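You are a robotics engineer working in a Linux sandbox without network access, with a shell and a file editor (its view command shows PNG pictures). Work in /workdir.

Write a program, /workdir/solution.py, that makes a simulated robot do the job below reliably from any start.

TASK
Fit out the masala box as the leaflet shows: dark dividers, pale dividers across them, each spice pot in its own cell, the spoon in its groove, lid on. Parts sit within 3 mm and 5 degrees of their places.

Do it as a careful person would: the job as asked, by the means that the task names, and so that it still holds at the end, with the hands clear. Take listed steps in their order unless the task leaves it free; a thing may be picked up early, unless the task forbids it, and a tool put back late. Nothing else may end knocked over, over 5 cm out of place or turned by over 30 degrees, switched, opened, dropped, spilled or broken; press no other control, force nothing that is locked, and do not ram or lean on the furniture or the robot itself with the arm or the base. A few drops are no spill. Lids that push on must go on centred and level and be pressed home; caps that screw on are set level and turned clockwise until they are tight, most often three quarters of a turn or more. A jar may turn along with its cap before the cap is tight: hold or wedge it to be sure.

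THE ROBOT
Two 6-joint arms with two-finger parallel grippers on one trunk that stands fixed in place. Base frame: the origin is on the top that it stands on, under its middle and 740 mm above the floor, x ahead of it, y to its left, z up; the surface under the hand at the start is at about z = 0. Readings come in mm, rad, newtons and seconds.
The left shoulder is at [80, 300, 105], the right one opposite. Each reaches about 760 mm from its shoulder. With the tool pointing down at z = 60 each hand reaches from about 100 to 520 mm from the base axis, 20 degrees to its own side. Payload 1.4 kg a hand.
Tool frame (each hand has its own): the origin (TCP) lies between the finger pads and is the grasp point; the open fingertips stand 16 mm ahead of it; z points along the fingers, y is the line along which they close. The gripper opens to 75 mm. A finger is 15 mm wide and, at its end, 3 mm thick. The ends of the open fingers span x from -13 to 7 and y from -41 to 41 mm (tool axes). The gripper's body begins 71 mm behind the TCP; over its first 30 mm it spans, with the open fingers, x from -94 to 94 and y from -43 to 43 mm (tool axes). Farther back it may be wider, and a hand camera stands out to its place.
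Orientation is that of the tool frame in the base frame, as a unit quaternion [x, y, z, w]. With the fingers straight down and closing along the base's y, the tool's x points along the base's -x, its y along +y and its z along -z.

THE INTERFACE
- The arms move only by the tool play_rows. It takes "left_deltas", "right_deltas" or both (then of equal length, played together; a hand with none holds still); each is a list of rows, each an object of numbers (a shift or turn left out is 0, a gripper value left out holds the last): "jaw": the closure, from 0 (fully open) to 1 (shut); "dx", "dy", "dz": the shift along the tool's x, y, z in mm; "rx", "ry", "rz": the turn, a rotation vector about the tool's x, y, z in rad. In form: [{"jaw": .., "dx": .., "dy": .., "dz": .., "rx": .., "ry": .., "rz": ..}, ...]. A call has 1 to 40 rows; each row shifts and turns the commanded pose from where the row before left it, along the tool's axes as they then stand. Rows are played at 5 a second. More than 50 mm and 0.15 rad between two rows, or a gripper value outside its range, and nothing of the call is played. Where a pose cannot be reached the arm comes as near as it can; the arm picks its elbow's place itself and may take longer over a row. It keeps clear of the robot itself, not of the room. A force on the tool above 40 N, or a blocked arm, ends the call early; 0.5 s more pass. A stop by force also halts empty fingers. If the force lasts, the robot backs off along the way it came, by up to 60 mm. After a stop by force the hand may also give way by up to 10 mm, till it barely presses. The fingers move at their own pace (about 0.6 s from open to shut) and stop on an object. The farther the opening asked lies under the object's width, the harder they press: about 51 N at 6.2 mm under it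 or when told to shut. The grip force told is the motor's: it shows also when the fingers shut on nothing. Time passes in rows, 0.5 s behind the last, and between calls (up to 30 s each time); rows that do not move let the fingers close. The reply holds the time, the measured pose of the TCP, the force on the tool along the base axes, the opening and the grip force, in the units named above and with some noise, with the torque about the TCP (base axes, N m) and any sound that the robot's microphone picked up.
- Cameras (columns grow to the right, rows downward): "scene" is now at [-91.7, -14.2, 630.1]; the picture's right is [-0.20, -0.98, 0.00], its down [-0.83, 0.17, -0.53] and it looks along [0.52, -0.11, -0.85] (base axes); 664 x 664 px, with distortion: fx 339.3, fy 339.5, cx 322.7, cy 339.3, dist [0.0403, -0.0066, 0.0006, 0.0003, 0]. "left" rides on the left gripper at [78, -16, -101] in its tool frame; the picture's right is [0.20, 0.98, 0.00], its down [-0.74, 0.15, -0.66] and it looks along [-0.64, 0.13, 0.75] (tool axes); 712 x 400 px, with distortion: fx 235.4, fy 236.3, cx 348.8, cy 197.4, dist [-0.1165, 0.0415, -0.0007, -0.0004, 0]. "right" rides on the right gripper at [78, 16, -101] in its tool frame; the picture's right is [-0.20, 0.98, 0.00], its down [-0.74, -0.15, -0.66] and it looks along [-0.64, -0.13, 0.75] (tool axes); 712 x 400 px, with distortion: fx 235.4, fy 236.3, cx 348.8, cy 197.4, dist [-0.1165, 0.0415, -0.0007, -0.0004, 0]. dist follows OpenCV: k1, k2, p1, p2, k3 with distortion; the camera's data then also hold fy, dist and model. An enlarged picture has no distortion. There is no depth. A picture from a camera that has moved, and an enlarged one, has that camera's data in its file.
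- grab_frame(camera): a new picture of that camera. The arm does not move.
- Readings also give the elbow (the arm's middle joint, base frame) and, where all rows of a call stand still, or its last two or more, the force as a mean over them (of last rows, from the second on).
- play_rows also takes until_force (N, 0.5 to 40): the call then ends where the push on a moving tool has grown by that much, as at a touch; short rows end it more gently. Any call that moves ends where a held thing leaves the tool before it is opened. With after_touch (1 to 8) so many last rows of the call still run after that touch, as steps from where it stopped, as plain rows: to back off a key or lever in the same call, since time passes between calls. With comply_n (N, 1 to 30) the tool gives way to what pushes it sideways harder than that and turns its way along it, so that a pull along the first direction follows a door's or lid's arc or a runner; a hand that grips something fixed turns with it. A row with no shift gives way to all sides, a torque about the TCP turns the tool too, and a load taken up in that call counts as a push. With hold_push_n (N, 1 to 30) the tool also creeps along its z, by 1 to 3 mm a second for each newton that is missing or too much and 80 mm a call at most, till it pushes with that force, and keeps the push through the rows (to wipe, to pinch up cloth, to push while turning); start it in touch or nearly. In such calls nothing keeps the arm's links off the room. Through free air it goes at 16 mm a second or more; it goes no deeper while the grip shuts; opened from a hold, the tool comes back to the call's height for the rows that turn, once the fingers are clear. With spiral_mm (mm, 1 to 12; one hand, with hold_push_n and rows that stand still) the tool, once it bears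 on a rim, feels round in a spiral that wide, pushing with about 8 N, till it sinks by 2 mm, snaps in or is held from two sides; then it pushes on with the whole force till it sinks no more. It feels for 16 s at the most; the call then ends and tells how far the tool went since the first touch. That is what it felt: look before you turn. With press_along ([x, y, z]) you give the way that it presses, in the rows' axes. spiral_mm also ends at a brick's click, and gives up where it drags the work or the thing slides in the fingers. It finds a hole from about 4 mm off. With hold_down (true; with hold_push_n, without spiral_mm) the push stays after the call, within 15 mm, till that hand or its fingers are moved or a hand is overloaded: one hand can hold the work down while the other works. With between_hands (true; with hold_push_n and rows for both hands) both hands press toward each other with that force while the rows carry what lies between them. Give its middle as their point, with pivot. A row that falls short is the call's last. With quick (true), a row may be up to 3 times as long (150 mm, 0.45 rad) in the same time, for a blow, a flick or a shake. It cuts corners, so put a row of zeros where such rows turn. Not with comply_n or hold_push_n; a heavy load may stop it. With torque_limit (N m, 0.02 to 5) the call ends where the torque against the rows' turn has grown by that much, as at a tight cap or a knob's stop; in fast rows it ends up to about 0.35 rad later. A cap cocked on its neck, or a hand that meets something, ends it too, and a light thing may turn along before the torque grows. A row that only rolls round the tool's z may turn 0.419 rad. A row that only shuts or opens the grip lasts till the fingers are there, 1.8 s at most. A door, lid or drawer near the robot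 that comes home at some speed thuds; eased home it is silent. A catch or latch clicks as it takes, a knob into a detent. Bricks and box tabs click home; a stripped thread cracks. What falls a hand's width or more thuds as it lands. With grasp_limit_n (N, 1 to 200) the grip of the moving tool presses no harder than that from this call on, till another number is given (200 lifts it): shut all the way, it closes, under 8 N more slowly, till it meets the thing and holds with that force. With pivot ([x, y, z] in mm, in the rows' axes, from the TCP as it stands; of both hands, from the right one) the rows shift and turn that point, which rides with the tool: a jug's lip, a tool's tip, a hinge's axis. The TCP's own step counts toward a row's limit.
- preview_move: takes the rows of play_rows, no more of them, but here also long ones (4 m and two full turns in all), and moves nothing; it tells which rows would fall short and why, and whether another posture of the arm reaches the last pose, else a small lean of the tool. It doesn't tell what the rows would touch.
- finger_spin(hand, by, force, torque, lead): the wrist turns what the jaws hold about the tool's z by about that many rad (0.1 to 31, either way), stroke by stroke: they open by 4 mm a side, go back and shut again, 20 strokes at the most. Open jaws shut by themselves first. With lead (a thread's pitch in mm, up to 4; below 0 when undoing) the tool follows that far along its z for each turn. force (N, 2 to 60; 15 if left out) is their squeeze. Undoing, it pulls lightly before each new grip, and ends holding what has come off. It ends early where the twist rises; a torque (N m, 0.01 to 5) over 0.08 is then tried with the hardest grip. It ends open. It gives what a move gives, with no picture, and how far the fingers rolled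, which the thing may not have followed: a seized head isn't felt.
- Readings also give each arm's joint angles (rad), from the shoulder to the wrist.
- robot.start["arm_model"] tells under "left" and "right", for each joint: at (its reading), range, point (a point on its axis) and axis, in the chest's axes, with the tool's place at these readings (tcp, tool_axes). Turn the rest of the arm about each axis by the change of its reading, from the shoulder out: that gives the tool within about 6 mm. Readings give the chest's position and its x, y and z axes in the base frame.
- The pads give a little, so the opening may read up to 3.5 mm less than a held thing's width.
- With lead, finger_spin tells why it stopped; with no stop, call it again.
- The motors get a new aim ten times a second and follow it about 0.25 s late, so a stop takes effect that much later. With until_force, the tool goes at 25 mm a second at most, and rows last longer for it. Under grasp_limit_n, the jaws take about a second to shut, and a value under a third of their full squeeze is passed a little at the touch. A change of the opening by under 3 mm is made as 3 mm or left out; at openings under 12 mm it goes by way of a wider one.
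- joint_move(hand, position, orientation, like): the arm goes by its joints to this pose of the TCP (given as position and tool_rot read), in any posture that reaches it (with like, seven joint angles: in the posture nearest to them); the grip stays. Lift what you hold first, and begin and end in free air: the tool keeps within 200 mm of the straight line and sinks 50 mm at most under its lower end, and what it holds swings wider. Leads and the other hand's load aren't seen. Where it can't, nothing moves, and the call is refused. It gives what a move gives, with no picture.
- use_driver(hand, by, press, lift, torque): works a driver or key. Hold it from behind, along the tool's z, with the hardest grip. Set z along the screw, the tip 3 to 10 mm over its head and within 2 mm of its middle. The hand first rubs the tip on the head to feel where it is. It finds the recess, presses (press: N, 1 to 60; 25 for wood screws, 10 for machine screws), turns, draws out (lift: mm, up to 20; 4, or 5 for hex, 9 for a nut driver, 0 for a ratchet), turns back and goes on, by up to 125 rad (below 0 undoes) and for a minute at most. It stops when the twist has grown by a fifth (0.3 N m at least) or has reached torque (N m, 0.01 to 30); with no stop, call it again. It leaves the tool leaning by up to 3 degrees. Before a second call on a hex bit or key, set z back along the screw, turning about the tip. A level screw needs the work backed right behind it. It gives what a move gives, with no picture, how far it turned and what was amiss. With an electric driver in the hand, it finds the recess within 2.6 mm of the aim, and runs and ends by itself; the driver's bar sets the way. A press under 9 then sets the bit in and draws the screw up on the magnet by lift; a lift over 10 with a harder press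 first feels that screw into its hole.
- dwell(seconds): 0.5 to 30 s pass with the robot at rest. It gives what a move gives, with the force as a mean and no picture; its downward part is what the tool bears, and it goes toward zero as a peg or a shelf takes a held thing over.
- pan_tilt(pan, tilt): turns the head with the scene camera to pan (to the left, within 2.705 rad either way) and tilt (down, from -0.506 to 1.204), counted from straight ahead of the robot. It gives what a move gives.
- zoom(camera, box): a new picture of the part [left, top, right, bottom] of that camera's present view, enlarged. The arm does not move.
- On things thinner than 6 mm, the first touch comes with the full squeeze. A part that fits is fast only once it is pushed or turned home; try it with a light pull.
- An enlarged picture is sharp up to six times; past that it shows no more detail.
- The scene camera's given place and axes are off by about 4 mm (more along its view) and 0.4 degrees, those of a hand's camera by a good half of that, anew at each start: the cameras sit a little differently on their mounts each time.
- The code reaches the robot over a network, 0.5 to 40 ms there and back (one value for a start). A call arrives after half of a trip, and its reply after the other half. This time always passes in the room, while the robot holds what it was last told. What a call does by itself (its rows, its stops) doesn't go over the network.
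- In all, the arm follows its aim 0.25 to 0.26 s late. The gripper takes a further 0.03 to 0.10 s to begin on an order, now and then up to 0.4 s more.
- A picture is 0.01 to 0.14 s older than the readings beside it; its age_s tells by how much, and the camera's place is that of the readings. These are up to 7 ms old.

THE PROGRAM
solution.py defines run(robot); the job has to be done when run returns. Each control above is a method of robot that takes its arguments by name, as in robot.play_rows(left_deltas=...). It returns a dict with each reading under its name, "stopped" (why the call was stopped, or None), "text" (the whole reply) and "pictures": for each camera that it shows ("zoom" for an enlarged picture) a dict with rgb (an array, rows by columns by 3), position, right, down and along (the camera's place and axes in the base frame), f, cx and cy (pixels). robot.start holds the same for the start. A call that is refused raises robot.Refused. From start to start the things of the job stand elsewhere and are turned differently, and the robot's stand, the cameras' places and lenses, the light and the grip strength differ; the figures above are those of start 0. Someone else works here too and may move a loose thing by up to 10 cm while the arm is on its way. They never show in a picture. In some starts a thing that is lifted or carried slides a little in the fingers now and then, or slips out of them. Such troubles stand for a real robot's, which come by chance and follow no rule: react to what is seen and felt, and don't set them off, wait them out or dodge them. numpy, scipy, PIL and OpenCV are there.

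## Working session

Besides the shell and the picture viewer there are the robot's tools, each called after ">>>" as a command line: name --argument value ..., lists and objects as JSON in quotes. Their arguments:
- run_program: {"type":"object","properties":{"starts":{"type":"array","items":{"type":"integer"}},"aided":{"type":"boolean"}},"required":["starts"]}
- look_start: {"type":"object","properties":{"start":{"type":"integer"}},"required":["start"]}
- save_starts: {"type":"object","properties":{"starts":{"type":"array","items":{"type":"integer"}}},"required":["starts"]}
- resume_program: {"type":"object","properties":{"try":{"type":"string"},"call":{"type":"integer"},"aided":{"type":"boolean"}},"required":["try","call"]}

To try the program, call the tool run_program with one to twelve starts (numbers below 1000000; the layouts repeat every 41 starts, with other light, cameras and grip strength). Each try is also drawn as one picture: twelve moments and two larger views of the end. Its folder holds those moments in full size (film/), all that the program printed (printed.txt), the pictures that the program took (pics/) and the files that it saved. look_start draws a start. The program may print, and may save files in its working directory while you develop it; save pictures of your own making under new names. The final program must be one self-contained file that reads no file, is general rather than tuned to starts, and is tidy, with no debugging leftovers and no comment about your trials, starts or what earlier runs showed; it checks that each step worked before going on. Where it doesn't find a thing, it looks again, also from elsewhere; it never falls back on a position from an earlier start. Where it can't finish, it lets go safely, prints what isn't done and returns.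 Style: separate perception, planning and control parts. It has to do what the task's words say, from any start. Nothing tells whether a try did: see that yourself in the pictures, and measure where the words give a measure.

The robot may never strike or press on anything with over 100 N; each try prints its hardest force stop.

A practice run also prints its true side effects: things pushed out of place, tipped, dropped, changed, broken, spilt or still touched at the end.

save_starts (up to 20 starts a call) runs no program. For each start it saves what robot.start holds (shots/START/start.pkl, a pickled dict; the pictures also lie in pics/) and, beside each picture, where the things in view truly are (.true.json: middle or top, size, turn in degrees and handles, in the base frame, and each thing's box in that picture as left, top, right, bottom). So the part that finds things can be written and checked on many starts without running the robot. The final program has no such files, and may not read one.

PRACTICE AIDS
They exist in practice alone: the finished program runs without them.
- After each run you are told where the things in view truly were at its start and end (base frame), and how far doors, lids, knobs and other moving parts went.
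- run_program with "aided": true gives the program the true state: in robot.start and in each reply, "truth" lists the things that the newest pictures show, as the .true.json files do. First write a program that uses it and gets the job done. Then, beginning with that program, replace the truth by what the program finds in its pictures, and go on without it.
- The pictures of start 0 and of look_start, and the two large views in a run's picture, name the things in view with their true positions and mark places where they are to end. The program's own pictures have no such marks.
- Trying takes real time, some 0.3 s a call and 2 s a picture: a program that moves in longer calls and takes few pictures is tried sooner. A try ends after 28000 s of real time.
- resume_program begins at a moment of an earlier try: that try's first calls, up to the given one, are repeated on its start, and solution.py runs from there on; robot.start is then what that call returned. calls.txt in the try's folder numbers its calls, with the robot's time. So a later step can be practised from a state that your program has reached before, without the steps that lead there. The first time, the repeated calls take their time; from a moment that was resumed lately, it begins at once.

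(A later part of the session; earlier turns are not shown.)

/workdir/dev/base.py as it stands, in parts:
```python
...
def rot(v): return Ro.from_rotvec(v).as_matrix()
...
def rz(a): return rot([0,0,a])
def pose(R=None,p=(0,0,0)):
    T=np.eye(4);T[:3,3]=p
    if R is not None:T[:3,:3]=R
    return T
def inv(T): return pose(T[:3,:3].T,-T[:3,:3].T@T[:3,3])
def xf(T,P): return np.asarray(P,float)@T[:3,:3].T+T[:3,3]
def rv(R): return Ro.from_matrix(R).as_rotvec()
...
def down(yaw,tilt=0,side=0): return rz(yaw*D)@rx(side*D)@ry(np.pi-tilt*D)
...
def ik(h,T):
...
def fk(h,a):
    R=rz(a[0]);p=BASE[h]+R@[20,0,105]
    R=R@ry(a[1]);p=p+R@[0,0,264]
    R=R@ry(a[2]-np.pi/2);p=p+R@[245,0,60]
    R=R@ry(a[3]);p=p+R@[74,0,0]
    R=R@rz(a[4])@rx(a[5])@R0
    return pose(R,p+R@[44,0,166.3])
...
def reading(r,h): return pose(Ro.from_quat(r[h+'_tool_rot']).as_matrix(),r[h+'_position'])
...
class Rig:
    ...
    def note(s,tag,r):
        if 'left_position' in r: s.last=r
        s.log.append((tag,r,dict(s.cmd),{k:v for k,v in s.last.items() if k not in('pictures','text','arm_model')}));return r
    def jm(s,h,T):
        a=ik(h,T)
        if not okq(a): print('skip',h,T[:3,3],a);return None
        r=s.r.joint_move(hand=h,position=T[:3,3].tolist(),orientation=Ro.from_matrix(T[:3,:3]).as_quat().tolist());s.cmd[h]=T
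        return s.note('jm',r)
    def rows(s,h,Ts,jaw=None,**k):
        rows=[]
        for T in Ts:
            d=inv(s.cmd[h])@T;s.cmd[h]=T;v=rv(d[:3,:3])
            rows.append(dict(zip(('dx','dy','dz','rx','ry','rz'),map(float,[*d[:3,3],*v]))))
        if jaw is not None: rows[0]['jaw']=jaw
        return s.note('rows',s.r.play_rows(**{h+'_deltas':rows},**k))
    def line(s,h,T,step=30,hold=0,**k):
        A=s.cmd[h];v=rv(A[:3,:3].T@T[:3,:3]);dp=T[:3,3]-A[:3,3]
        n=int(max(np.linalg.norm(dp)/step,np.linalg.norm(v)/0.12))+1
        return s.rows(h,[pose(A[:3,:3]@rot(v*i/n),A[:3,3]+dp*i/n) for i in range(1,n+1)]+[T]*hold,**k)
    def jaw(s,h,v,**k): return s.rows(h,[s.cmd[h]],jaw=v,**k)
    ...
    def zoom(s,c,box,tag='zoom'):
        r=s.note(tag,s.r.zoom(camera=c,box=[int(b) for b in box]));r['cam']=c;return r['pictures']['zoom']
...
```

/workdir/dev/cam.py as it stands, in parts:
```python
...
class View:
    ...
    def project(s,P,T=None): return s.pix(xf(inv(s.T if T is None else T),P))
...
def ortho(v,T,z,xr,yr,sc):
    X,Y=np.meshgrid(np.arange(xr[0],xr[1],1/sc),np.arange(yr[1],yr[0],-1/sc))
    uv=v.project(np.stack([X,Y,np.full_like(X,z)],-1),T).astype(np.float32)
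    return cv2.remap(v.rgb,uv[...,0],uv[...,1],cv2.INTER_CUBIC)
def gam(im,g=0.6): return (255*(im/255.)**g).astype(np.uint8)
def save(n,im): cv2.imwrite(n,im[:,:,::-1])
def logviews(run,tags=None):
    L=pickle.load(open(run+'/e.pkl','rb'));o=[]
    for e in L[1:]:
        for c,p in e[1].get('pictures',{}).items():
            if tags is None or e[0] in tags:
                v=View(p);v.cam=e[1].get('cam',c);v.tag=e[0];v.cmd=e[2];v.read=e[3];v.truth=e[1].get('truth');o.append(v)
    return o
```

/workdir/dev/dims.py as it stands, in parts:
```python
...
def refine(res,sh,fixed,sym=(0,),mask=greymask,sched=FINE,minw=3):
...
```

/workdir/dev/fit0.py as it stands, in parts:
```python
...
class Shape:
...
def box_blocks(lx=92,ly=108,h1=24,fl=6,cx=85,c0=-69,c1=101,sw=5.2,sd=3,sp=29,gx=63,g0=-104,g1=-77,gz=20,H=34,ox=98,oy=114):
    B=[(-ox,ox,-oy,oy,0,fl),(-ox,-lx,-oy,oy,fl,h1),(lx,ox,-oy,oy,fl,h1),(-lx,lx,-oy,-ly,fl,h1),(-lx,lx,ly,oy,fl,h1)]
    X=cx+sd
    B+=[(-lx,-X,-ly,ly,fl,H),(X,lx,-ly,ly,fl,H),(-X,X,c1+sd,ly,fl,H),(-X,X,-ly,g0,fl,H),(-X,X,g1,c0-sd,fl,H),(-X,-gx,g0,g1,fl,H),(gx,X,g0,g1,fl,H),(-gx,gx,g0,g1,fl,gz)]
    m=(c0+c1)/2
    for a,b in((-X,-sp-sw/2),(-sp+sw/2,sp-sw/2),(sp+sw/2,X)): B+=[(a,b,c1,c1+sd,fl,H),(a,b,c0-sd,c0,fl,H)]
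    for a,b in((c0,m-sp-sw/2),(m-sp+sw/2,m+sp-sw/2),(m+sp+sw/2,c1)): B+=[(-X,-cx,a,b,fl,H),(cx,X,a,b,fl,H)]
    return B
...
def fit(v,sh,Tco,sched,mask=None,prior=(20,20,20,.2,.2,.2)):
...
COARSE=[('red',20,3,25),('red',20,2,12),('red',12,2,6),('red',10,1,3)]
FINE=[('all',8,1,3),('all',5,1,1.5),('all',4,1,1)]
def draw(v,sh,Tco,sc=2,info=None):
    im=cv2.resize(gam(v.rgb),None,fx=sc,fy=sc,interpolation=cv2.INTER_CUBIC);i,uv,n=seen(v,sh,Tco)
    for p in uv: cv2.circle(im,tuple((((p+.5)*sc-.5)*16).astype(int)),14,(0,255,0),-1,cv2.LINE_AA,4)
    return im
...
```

View /workdir/dev/a.png

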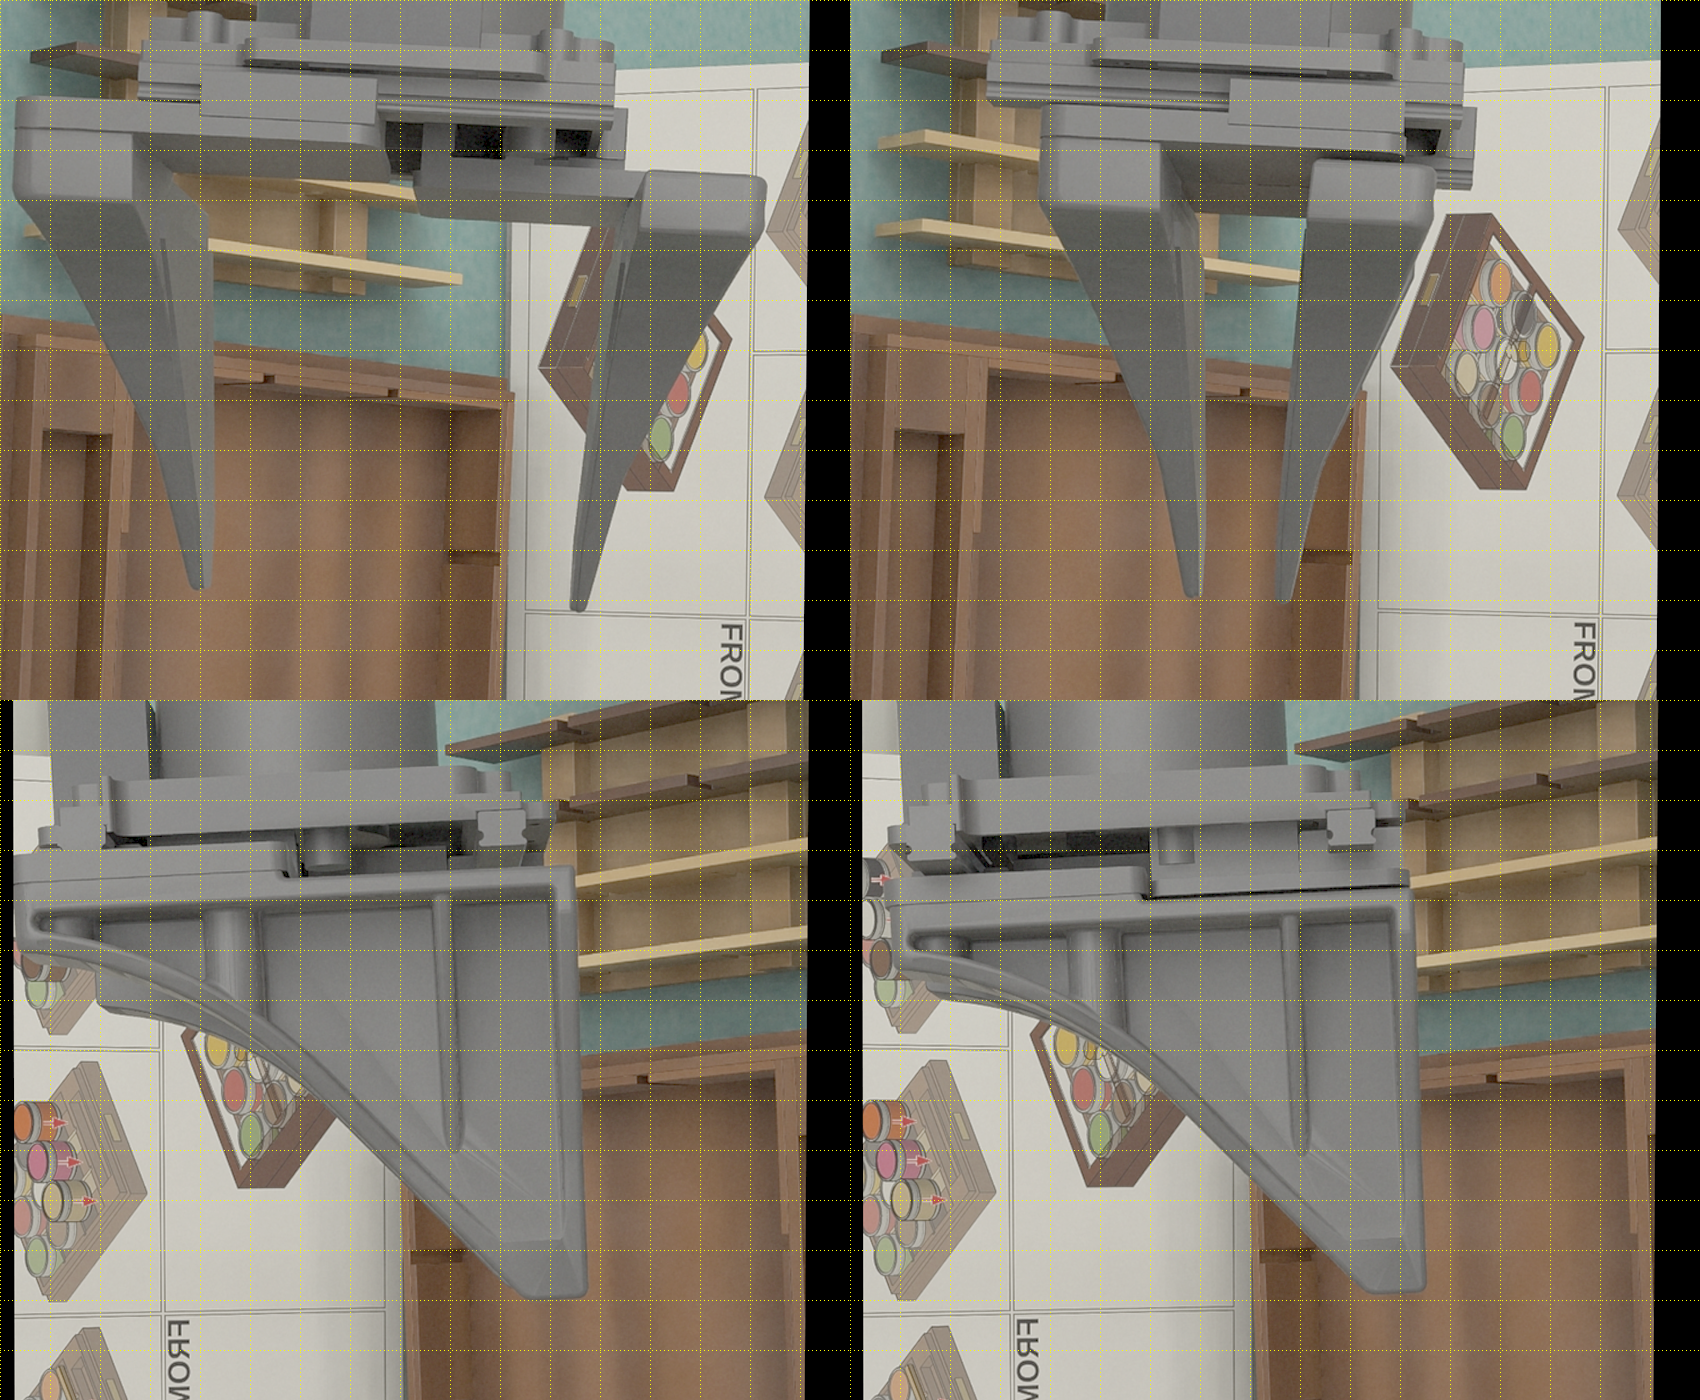

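```bash
cd /workdir/dev; python3 -c "
from cam import *
V=logviews('../runs/007_start8')
I=[gam(V[k].rgb) for k in (6,7,9,11,13,15,17,19)]
save('a.png',np.vstack([np.hstack(I[i:i+2]) for i in range(0,8,2)]))
"
```

```text
(no output)
```

View /workdir/dev/a.png

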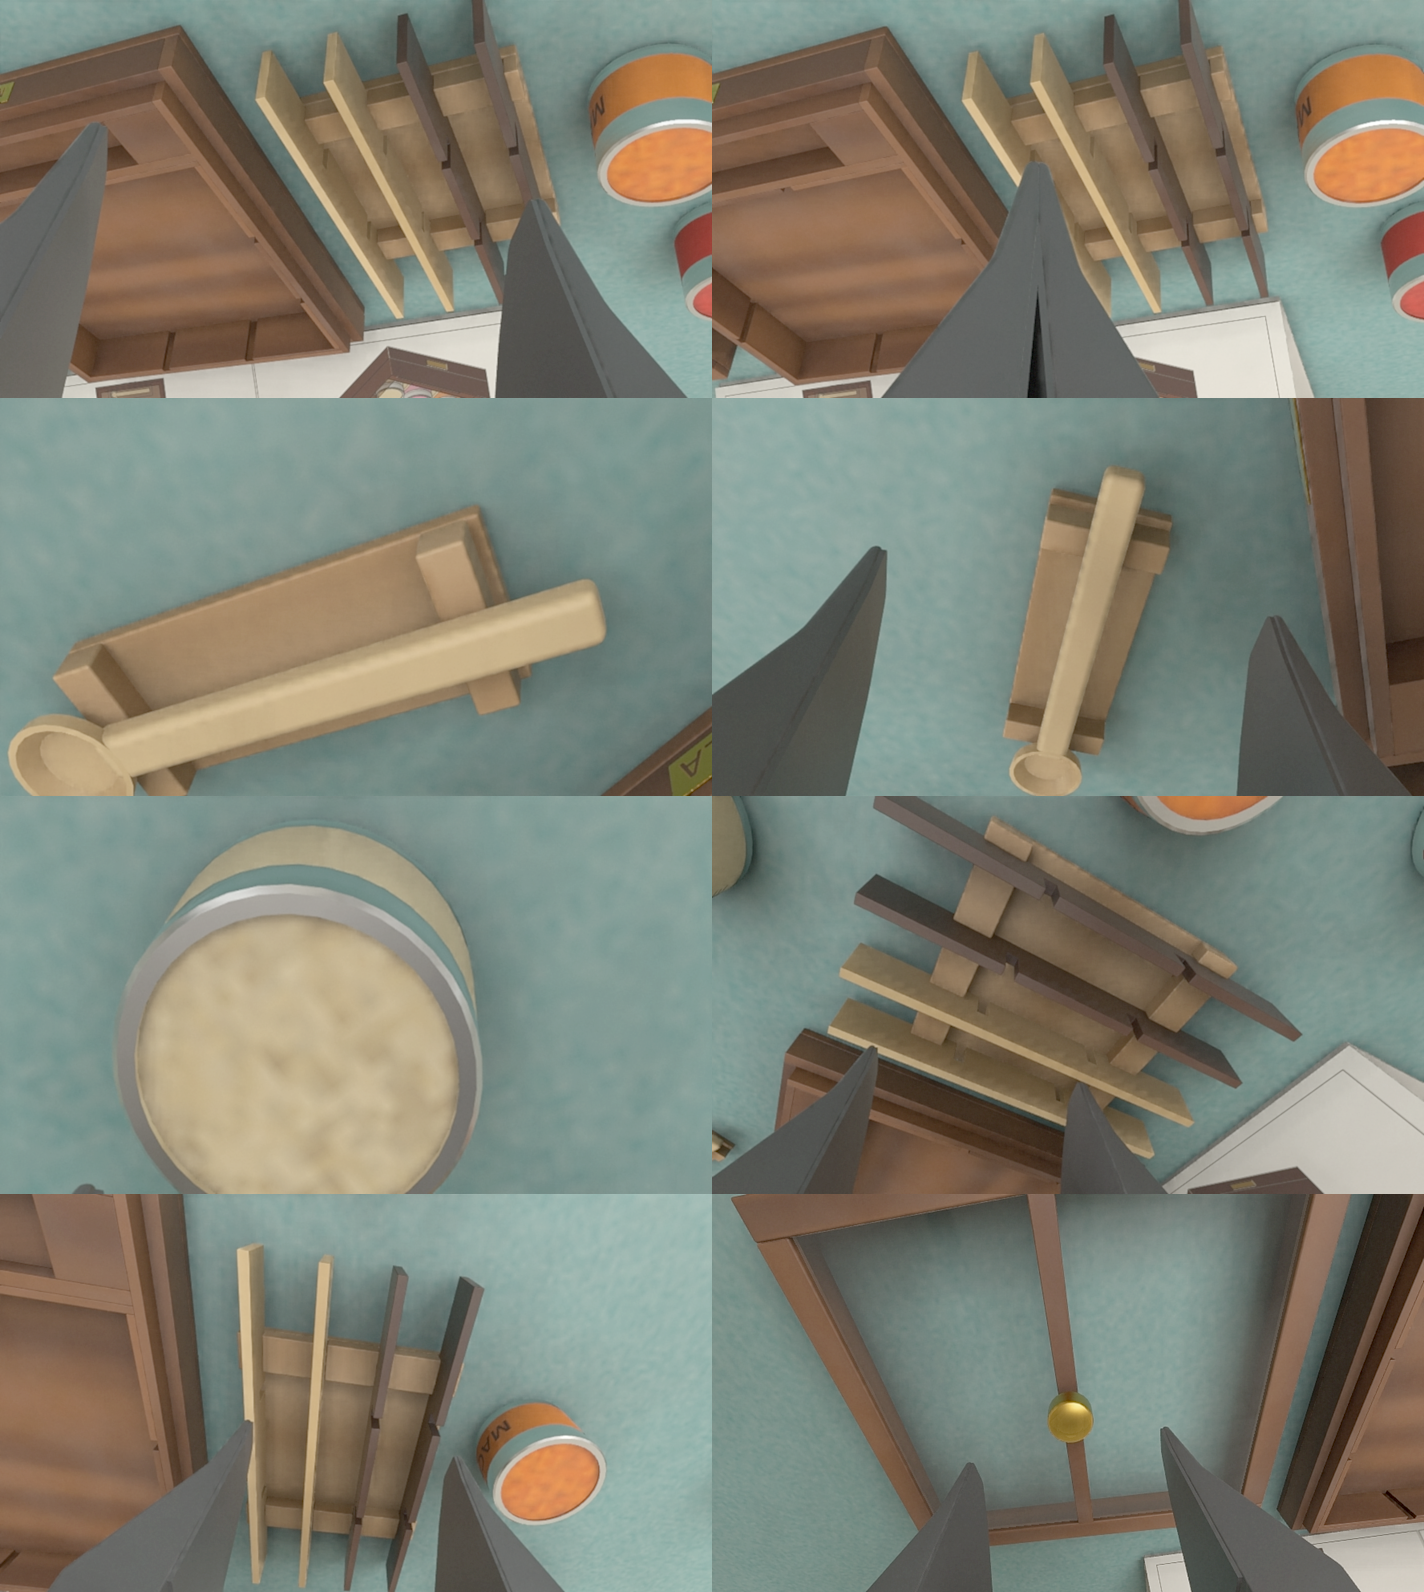

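```bash
cd /workdir/dev; python3 -c "
from fit0 import *
V=logviews('../runs/007_start8')
res=pickle.load(open('res2.pkl','rb'));v,T=res[0]
C=pose(rz(-92.96*D),[427.5,-51.8,0])@inv(T);print(C,v.T)
pickle.dump(C,open('C8.pkl','wb'))
def grid(im,sc):
    im=gam(im)
    for a in range(0,im.shape[1],10*sc): im[::4,a]=(255,255,0)
    for a in range(0,im.shape[0],10*sc): im[a,::4]=(255,255,0)
    return im
a=grid(ortho(V[24],inv(pose(rz(-124*D),[247,-96,0]))@C,19,(-70,70),(-30,30),7),7)
b=grid(ortho(V[27],inv(pose(None,[269,126,0]))@C,42,(-30,30),(-30,30),7),7)
c=cv2.resize(gam(V[26].rgb),(1400,1400),interpolation=cv2.INTER_CUBIC)
save('a.png',np.vstack([np.hstack([a,b]),c[250:1200]]))
"
```

```text
[[-1.23215133e-03 -8.36729895e-01  5.47614430e-01 -8.88592845e+01]
 [-9.99975917e-01 -2.70918658e-03 -6.38949389e-03  2.50751947e+00]
 [ 6.82987022e-03 -5.47609115e-01 -8.36706406e-01  6.31960395e+02]
 [ 0.00000000e+00  0.00000000e+00  0.00000000e+00  1.00000000e+00]] [[ 6.08729455e-03 -8.37031614e-01  5.47120664e-01 -8.91000000e+01]
 [-9.99981472e-01 -5.10304289e-03  3.31878076e-03  4.00000000e-01]
 [ 1.40557963e-05 -5.47130730e-01 -8.37047170e-01  6.31400000e+02]
 [ 0.00000000e+00  0.00000000e+00  0.00000000e+00  1.00000000e+00]]
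```

View /workdir/dev/a.png

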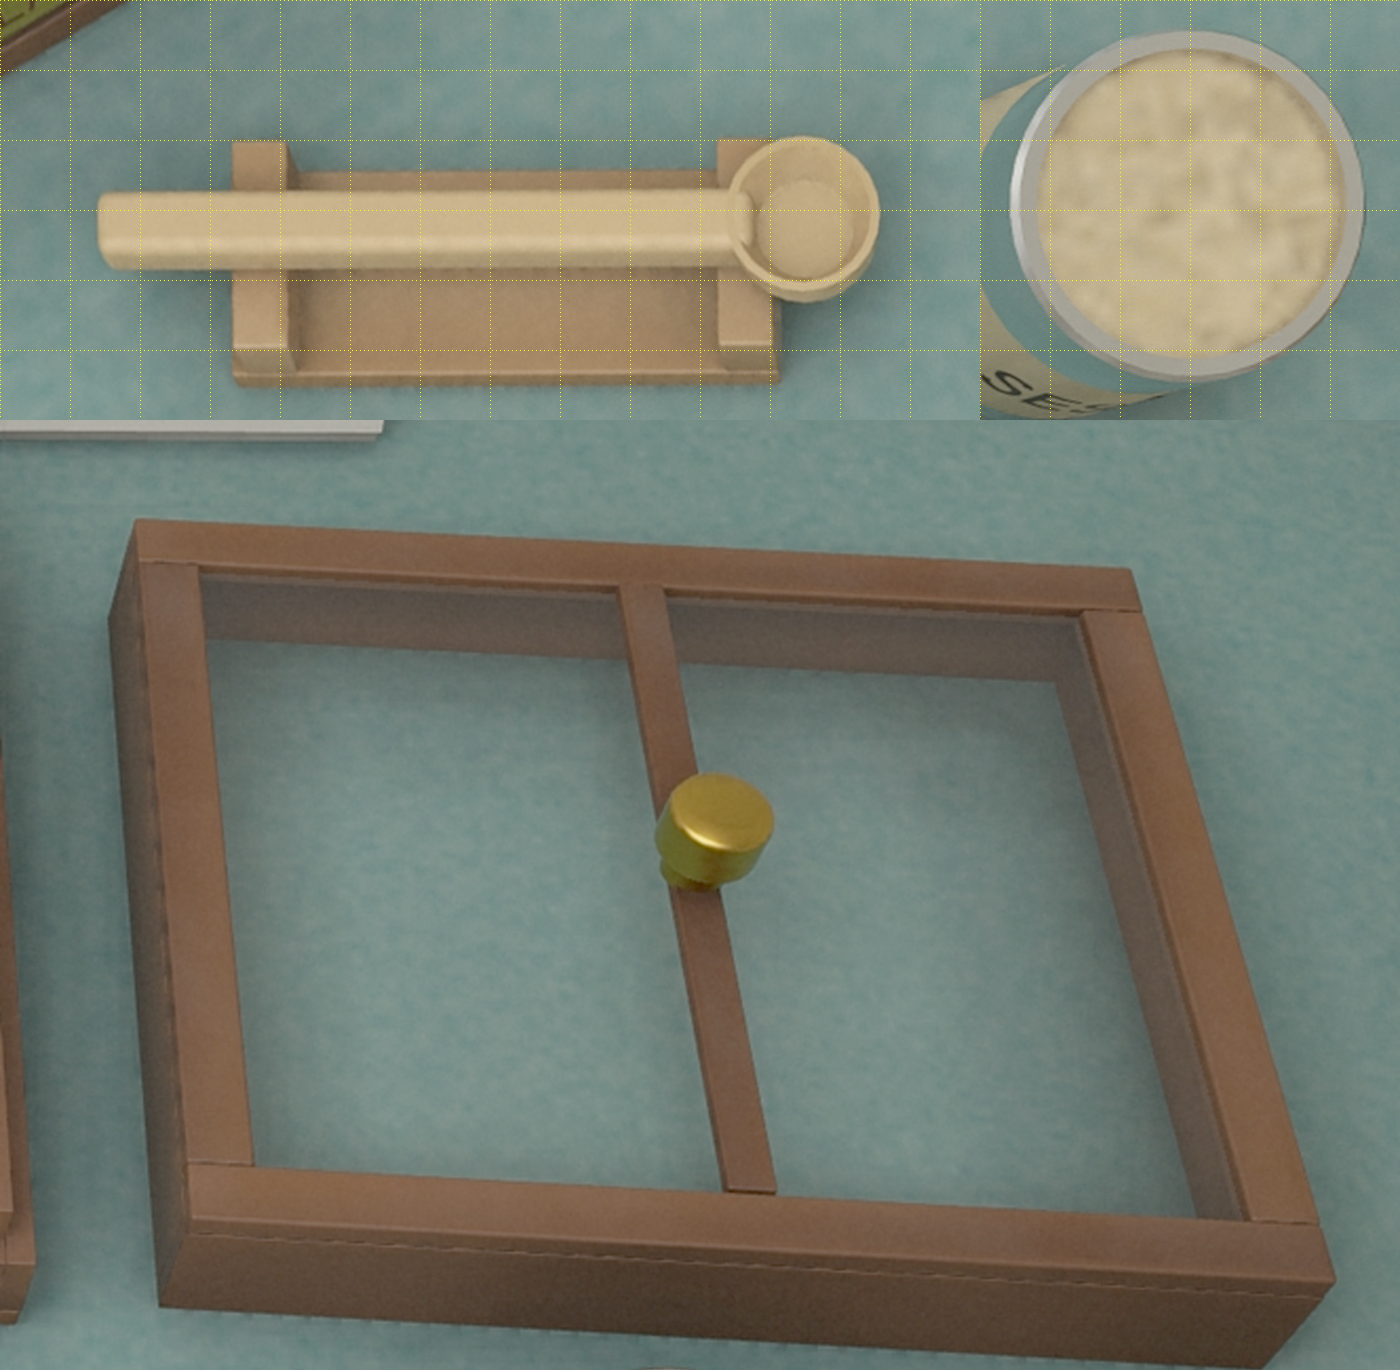

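```bash
cd /workdir/dev; cat > t3.py <<'E'
from dims import *
from scipy.optimize import least_squares
np.set_printoptions(precision=2,suppress=True,linewidth=150)
V=logviews('../runs/007_start8');C=pickle.load(open('C8.pkl','rb'));v=V[26]
px=lambda a:(np.array(a,float)+[0,-170]+.5)*664/1400-.5
obs=px([(135,519),(1131,568),(190,1217),(1335,1279),(108,618),(159,1306),(198,565),(1084,611),(254,1164),(1254,1219),(618,587),(664,589),(722,808)])
def f(x):
    T=pose(rz(x[2]),[*x[:2],0]);H,a,b,w,hk=x[3:]
    P=[(98,114,H),(98,-114,H),(-98,114,H),(-98,-114,H),(98,114,0),(-98,114,0),(a,b,H),(a,-b,H),(-a,b,H),(-a,-b,H),(a,w,H),(a,-w,H),(0,0,hk)]
    return (v.project(xf(T,P),C)-obs).ravel()
r=least_squares(f,[405,-294,-4*D,34,85,100,5,56]);print(r.x,r.x[2]/D,r.fun)
def lid_blocks(H=32,t=29,a=84,b=100,ix=93,iy=109,w=5,hb=31.5):
    return [(-98,-ix,-114,114,0,t),(ix,98,-114,114,0,t),(-ix,ix,-114,-iy,0,t),(-ix,ix,iy,114,0,t),(-98,-a,-114,114,t,H),(a,98,-114,114,t,H),(-a,a,-114,-b,t,H),(-a,a,b,114,t,H),(-a,a,-w,w,t,H)]
sh=Shape(lid_blocks(),2);L=pose(rz(r.x[2]),[*r.x[:2],0])
res=[(v,inv(C)@L)]
def multi(a,b,sh,X,n=12,coarse=None):
    best=None;Tt=reading(a.read,a.cam);M=inv(Tt)@a.T
    E0=pose(rot(np.array([0,1.3,-1.1] if a.cam=='right' else [1,3.5,3.3])*D))
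    for k in range(n):
        E=E0@pose(rot(np.random.randn(3)*1*D),np.random.randn(3)*4)
        try:
            T,inf=fit(a,sh,inv(Tt@E@M)@X,[('red',15,2,12),('red',12,1,6),('red',8,1,3)] if coarse is None else coarse,greymask(a))
            T,inf=fit(b,sh,T,FINE,greymask(b))
        except Exception as e: continue
        if best is None or inf['w'].mean()>best[1]['w'].mean():best=T,inf
    print(best[1]['w'].mean());return best[0]
for k in(18,20): res.append((V[k+1],multi(V[k],V[k+1],sh,L)))
refine(res,sh,{('x',98),('y',114)},sym=(0,1))
ims=[draw(v,sh,T,1)[-400:,:] for v,T in res];ims[0]=draw(res[0][0],sh,res[0][1],1)[170:570]
def div(dark,y,nw=5.2,nd=13,z=6):
    a,b=29-nw/2,29+nw/2;z0,z1=(z+26-nd,z+26) if dark else (z,z+nd)
    full=(z,z0) if dark else (z1,z+26)
    return [(-87.5,87.5,y-2,y+2,*full)]+[(p,q,y-2,y+2,z0,z1) for p,q in((-87.5,-b),(-a,a),(b,87.5))]
sh=Shape(div(1,42)+div(1,14)+div(0,-14)+div(0,-42),1.5);X=pose(rz(-2*D),[427.5,119,0])
T,_=fit(V[25],sh,inv(C)@X,FINE);res=[(V[25],T)];print((C@T)[:3,3])
nomask=greymask
greymask=lambda v:None
for k in(14,16): res.append((V[k+1],multi(V[k],V[k+1],sh,X,30,[('all',8,1,4),('all',6,1,2)])))
refine(res,sh,{('x',87.5),('z',32)},mask=greymask)
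ims+=[draw(v,sh,T,1)[-400:,:] for v,T in res];ims[3]=draw(res[0][0],sh,res[0][1],1)[130:530]
save('a.png',np.vstack([np.hstack(ims[:3]),np.hstack(ims[3:])]))
E
python3 t3.py
```

```text
[ 404.53 -294.23   -0.06   33.01   83.69  100.53    5.21   53.74] -3.6980322973585293 [-0.04 -0.82 -0.   -0.23  0.71  0.36  1.02  1.41  0.16 -0.61  0.02 -0.18 -0.23  0.12  0.16 -0.33 -0.39 -0.31 -0.72 -0.05 -0.77 -0.22 -0.78 -0.06
  0.72  0.36]
0.7550443944093357
0.7179347002452249
x84->84.25(0.03)  x93->93.02(0.11)  x98->98.00(0.00)  y5->4.94(0.03)  y100->100.18(0.03)  y109->108.98(0.08)  y114->114.00(0.00)  z0->-0.99(0.58)  z29->29.66(0.58)  z32->32.32(0.58)
[427.59 120.05  -0.28]
0.7377125733443165
0.7133883657832399
x26.4->26.40(0.05)  x31.6->31.71(0.05)  x87.5->87.50(0.00)  y-44->-44.20(0.36)  y-40->-40.10(0.35)  y-16->-16.08(0.35)  y-12->-12.02(0.35)  y12->12.10(0.35)  y16->15.99(0.35)  y40->40.23(0.35)  y44->44.08(0.35)  z6->6.15(0.08)  z19->19.17(0.17)  z32->32.00(0.00)Traceback (most recent call last):
  File "/workdir/dev/t3.py", line 41, in <module>
    save('a.png',np.vstack([np.hstack(ims[:3]),np.hstack(ims[3:])]))
                            ~~~~~~~~~^^^^^^^^^
    return _nx.concatenate(arrs, 1, dtype=dtype, casting=casting)
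           ~~~~~~~~~~~~~~~^^^^^^^^^^^^^^^^^^^^^^^^^^^^^^^^^^^^^^^
ValueError: all the input array dimensions except for the concatenation axis must match exactly, but along dimension 0, the array at index 0 has size 400 and the array at index 1 has size 398
```

View /workdir/dev/a.png

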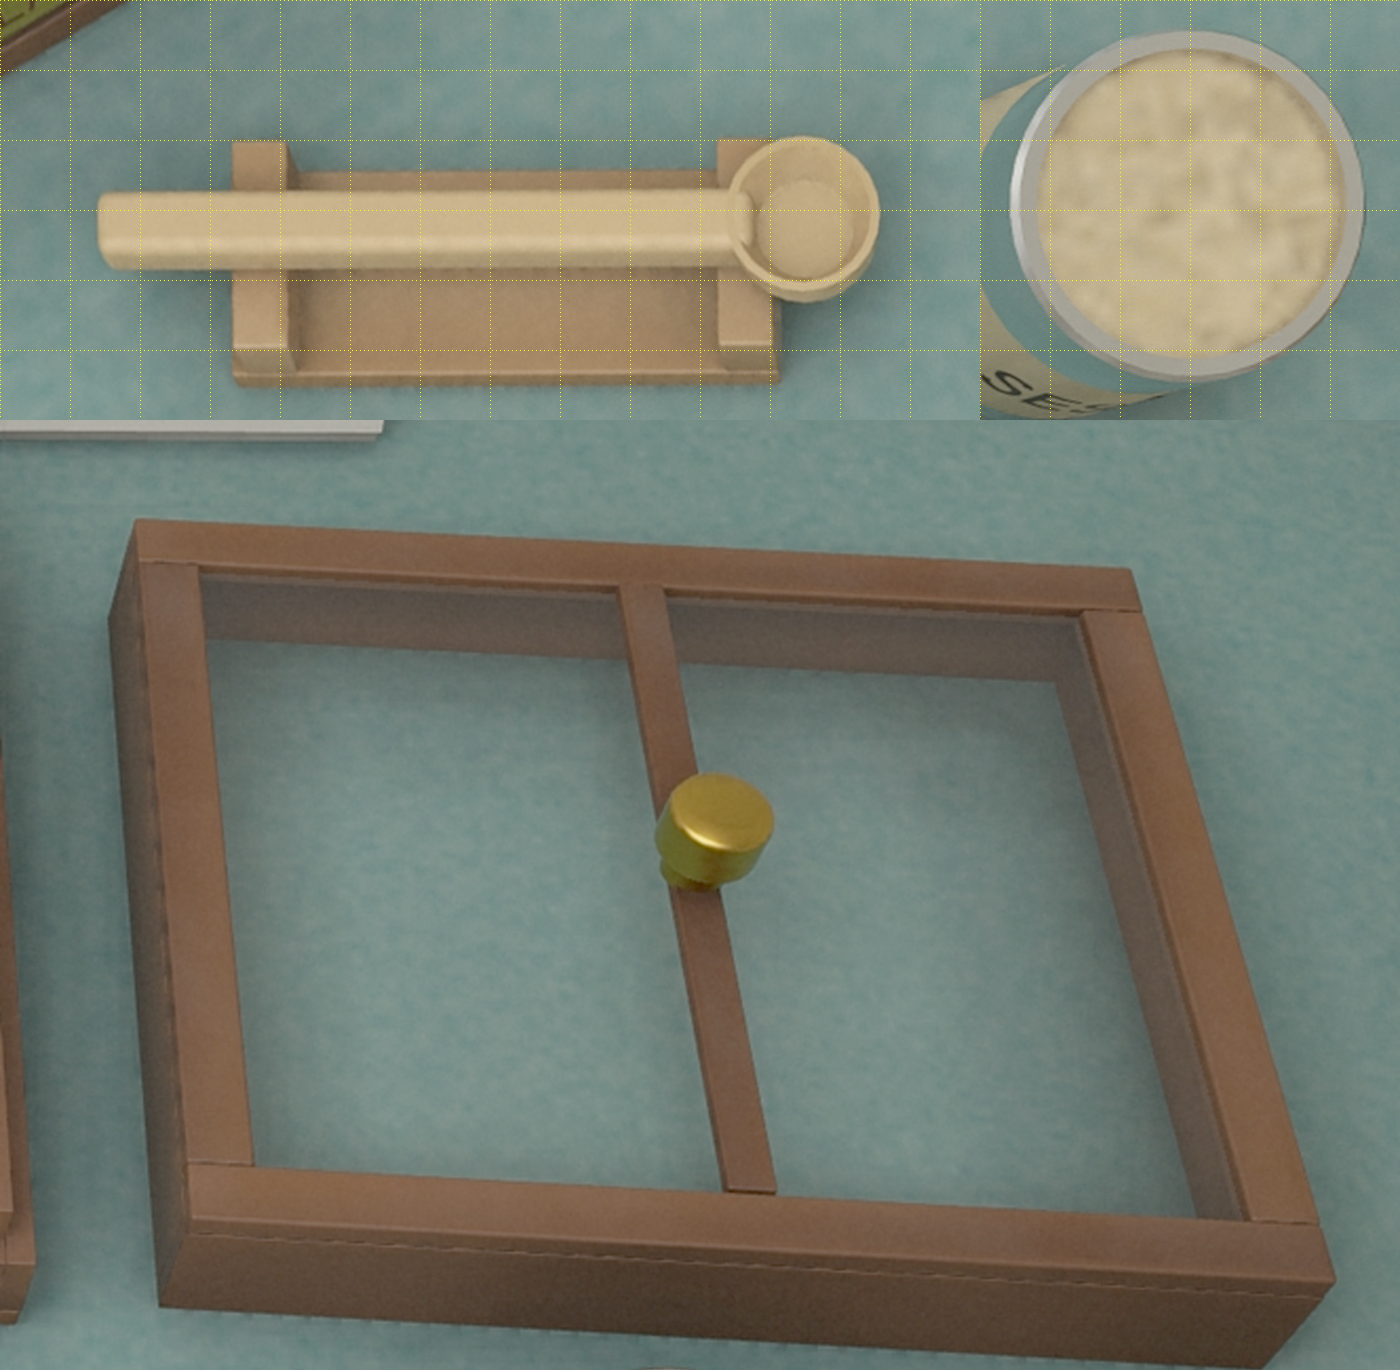

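```bash
cd /workdir
cat > dev/x/e4.py <<'E'
def run(robot):
    g=Rig(robot);rng=np.random.default_rng(1)
    g.jm('right',pose(down(-20,10),[380,-330,200]))
    h='left';T0=pose(down(-90,15),[400,-20,80])
    g.jm(h,pose(down(-90,15),[400,-20,130]));g.jaw(h,0.9);g.line(h,T0,hold=3)
    def sh(T,d,r=(0,0,0)): return pose(rot(r)@T[:3,:3],T[:3,3]+d)
    out=[]
    for style in ('one','hold','slow','dither','ditherj','above'):
        for k in range(14):
            T=sh(T0,rng.normal(size=3)*1.0,rng.normal(size=3)*0.3*D)
            if style=='one': r=g.rows(h,[T])
            if style=='hold': r=g.rows(h,[T]*8)
            if style=='slow': r=g.line(h,T,step=0.2)
            if style=='dither': r=g.rows(h,[sh(T,a*np.array([np.cos(i*1.57),np.sin(i*1.57),np.cos(i*1.57+.8)])) for i,a in enumerate(np.linspace(4,0,12))])
            if style=='ditherj':
                q=ik(h,T);r=g.rows(h,[fk(h,q+a*(-1)**i*np.array([1,1,-1,1,1,1])) for i,a in enumerate(np.linspace(0.012,0,12))])
            if style=='above': r=g.rows(h,[sh(T,[0,0,z]) for z in(8,8,6,4,2,0)])
            if k<6 and style in('one','dither','above'): g.zoom(h,[150,0,550,225],style)
            out.append((style,T,reading(r,h),r[h+'_ft_force']))
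    for k in range(10):
        r=g.note('dw',robot.dwell(seconds=0.5));out.append(('dwell',T,reading(r,h),r[h+'_ft_force']))
    pickle.dump(out,open('o.pkl','wb'))
    g.save()
E
cat dev/base.py dev/x/e4.py > solution.py
```

```text
(no output)
```

>>> run_program --starts '[8]'

```text
start 8: the program ran to its end; ended at 199 s after 115 calls; force stops 0; side effects: none; picture: runs/008_start8/film.png
truly, at the start (base frame, mm): wooden masala box middle [428.0, -52.0, 17.0], turned -93.0 degrees; dark divider middle [429.0, 161.0, 19.0], turned -2.0 degrees; pale divider middle [427.0, 105.0, 19.0], turned -2.0 degrees; dark divider middle [428.0, 133.0, 19.0], turned -2.0 degrees; pale divider middle [426.0, 77.0, 19.0], turned -2.0 degrees; yellow turmeric pot middle [250.0, -260.0, 21.0], turned 113.0 degrees; red chilli pot middle [526.0, 243.0, 21.0], turned 79.0 degrees; green cardamom pot middle [231.0, -383.0, 21.0], turned -96.0 degrees; black mustard pot middle [269.0, 420.0, 21.0], turned -159.0 degrees; white salt pot middle [408.0, 385.0, 21.0], turned 4.0 degrees; brown cumin pot middle [149.0, -192.0, 21.0], turned -122.0 degrees; orange mace pot middle [417.0, 217.0, 21.0], turned -2.0 degrees; pink rose petal pot middle [125.0, 99.0, 21.0], turned -112.0 degrees; beige sesame pot middle [269.0, 126.0, 21.0], turned 12.0 degrees; little wooden spice spoon middle [247.0, -96.0, 16.0], turned -124.0 degrees; glazed masala box lid middle [405.0, -294.0, 28.0], turned -4.0 degrees
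truly, at the end (base frame, mm): wooden masala box middle [428.0, -52.0, 17.0], turned -93.0 degrees; dark divider middle [429.0, 161.0, 19.0], turned -2.0 degrees; pale divider middle [427.0, 105.0, 19.0], turned -2.0 degrees; dark divider middle [428.0, 133.0, 19.0], turned -2.0 degrees; pale divider middle [426.0, 77.0, 19.0], turned -2.0 degrees; yellow turmeric pot middle [250.0, -260.0, 21.0], turned 113.0 degrees; red chilli pot middle [526.0, 243.0, 21.0], turned 79.0 degrees; green cardamom pot middle [231.0, -383.0, 21.0], turned -96.0 degrees; black mustard pot middle [269.0, 420.0, 21.0], turned -159.0 degrees; white salt pot middle [408.0, 385.0, 21.0], turned 4.0 degrees; brown cumin pot middle [149.0, -192.0, 21.0], turned -122.0 degrees; orange mace pot middle [417.0, 217.0, 21.0], turned -2.0 degrees; pink rose petal pot middle [125.0, 99.0, 21.0], turned -112.0 degrees; beige sesame pot middle [269.0, 126.0, 21.0], turned 12.0 degrees; little wooden spice spoon middle [247.0, -96.0, 16.0], turned -124.0 degrees; glazed masala box lid middle [405.0, -294.0, 28.0], turned -4.0 degrees
skip left [400. -20. 130.] [-0.75426017  0.86576546  0.54308102  1.55128631 -0.18975848  0.79922042]
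```

```bash
cd /workdir/dev; R=$(ls -d ../runs/*|tail -1); echo $R; cat > t4.py <<E
from fit0 import *
np.set_printoptions(precision=2,suppress=True,linewidth=170)
o=pickle.load(open('$R/o.pkl','rb'))
for st in dict.fromkeys(x[0] for x in o):
    e=np.array([np.r_[M[:3,3]-T[:3,3],rv(M[:3,:3]@T[:3,:3].T)/D,F] for s,T,M,F in o if s==st])
    q=np.array([ik('left',M)-ik('left',T) for s,T,M,F in o if s==st])*1000
    print(st,'mean',e.mean(0),'sd',e.std(0),'\n    mrad',q.mean(0),q.std(0))
V=logviews('$R');sh=Shape(box_blocks());B=pose(rz(-92.96*D),[427.5,-51.8,0])
for v in V:
    Tt=reading(v.read,'left');M=inv(Tt)@v.T
    if v is V[0]:
        best=None
        for k in range(15):
            T,inf=fit(v,sh,inv(Tt@pose(rot(np.array([2.8,1.24,2.5])*D),np.array([13.8,7.4,-.9])+np.random.randn(3)*2)@M)@B,COARSE[2:]+FINE,greymask(v))
            if best is None or inf['w'].mean()>best[0]:best=inf['w'].mean(),T
        E=inv(Tt)@B@inv(best[1])@inv(M)
    T,inf=fit(v,sh,inv(Tt@E@M)@B,FINE,greymask(v))
    true=B@inv(T)@inv(M)
    print(v.tag,'%.2f'%inf['w'].mean(),'true-read',true[:3,3]-Tt[:3,3],rv(true[:3,:3]@Tt[:3,:3].T)/D,'read-cmd',Tt[:3,3]-v.cmd['left'][:3,3])
E
python3 t4.py
```

```text
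../runs/008_start8
one mean [ 0.05  0.58  0.11  0.1   0.02 -0.05  0.91 -0.56  0.16] sd [0.5  0.64 2.3  0.27 0.24 0.14 6.31 5.61 2.2 ] 
    mrad [ 0.58  0.29 -1.03  2.54  0.8   1.73] [1.13 4.52 6.59 4.51 2.4  2.58]
hold mean [-0.19  0.37 -1.26  0.25  0.06 -0.16  0.01  0.14 -0.31] sd [0.48 0.49 2.5  0.24 0.35 0.17 1.38 1.49 0.71] 
    mrad [-0.59  2.46  0.58  1.15  1.99  2.57] [1.25 6.34 5.41 4.03 2.48 3.21]
slow mean [-0.23  0.68 -1.85  0.17  0.13 -0.03  0.83 -0.66  0.09] sd [0.79 0.55 2.06 0.32 0.29 0.17 5.85 5.02 2.22] 
    mrad [ 0.49  0.55  6.23 -2.89  0.48  1.06] [1.5  6.78 9.34 7.18 4.38 2.34]
dither mean [-1.34  0.13 -1.03  0.14  0.07 -0.05 -1.61  1.36 -0.89] sd [0.45 0.6  1.44 0.19 0.28 0.1  2.85 2.75 1.27] 
    mrad [-2.11 -3.4   9.87 -4.19  1.11 -1.05] [1.58 3.76 5.28 3.76 3.83 1.94]
ditherj mean [-1.2  -0.34 -1.35  0.07  0.08 -0.1  -1.61  1.11 -0.86] sd [0.51 0.42 1.93 0.21 0.2  0.09 4.8  4.23 1.6 ] 
    mrad [-2.27 -1.93  8.6  -4.91  0.01 -0.61] [1.15 3.36 5.4  3.97 2.15 1.78]
above mean [-1.86 -0.1  -0.34  0.13  0.31 -0.07  3.86 -3.01  1.01] sd [0.73 0.75 2.04 0.22 0.15 0.2  4.43 4.09 1.54] 
    mrad [-2.17  0.08  0.96  4.18 -1.72 -1.39] [2.23 3.42 6.38 4.59 2.74 3.26]
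dwell mean [-1.74  1.23 -1.96  0.14  0.59 -0.19  1.79 -1.32 -0.01] sd [0.03 0.05 0.06 0.   0.   0.   0.6  0.49 0.46] 
    mrad [ 1.32 -0.09  7.47  2.48 -6.07  3.64] [0.1  0.21 0.58 0.38 0.02 0.1 ]
one 0.72 true-read [ 6.31 12.84 -2.7 ] [ 1.23  2.08 -3.75] read-cmd [0.35 0.38 3.07]
one 0.73 true-read [ 7.11 13.72 -2.95] [ 1.26  2.14 -3.61] read-cmd [0.74 0.32 3.34]
one 0.73 true-read [ 7.51 13.87 -2.56] [ 1.19  2.2  -3.58] read-cmd [0.44 0.56 1.78]
one 0.72 true-read [ 7.39 13.6  -2.56] [ 1.25  2.12 -3.61] read-cmd [0.38 0.76 1.49]
one 0.48 true-read [ 7.48 12.54 -3.26] [ 1.58  2.21 -3.68] read-cmd [ 0.61  1.09 -0.33]
one 0.74 true-read [ 5.89 12.36 -2.2 ] [ 1.18  2.15 -3.82] read-cmd [ 0.28 -0.19  2.28]
dither 0.74 true-read [ 7.02 13.51 -2.49] [ 1.18  2.15 -3.61] read-cmd [-1.45  0.85 -1.58]
dither 0.73 true-read [ 6.73 13.23 -2.84] [ 1.26  2.25 -3.7 ] read-cmd [-2.45  0.83 -2.84]
dither 0.74 true-read [ 6.58 13.46 -2.98] [ 1.26  2.16 -3.67] read-cmd [-0.64 -0.34  0.77]
dither 0.73 true-read [ 6.78 13.08 -2.48] [ 1.25  2.26 -3.69] read-cmd [-0.97 -0.23 -0.74]
dither 0.74 true-read [ 6.5  12.43 -2.62] [ 1.3   2.19 -3.77] read-cmd [-0.96  0.14 -0.42]
dither 0.74 true-read [ 6.7  13.3  -2.62] [ 1.27  2.21 -3.7 ] read-cmd [-1.12  0.51 -1.59]
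above 0.72 true-read [ 6.69 13.24 -2.71] [ 1.18  2.09 -3.61] read-cmd [-0.96 -0.06  3.9 ]
above 0.72 true-read [ 6.38 12.96 -2.75] [ 1.2   2.15 -3.69] read-cmd [-0.91  0.01  2.81]
above 0.74 true-read [ 6.92 13.33 -3.18] [ 1.3   2.26 -3.67] read-cmd [-2.54 -0.88 -2.71]
above 0.74 true-read [ 6.66 13.42 -3.31] [ 1.29  2.23 -3.65] read-cmd [-0.4   1.23 -0.34]
above 0.73 true-read [ 7.23 14.14 -2.76] [ 1.21  2.22 -3.59] read-cmd [-3.27 -0.26 -2.07]
above 0.73 true-read [ 6.51 13.33 -3.27] [ 1.26  2.23 -3.64] read-cmd [-1.41  0.08 -0.84]
```

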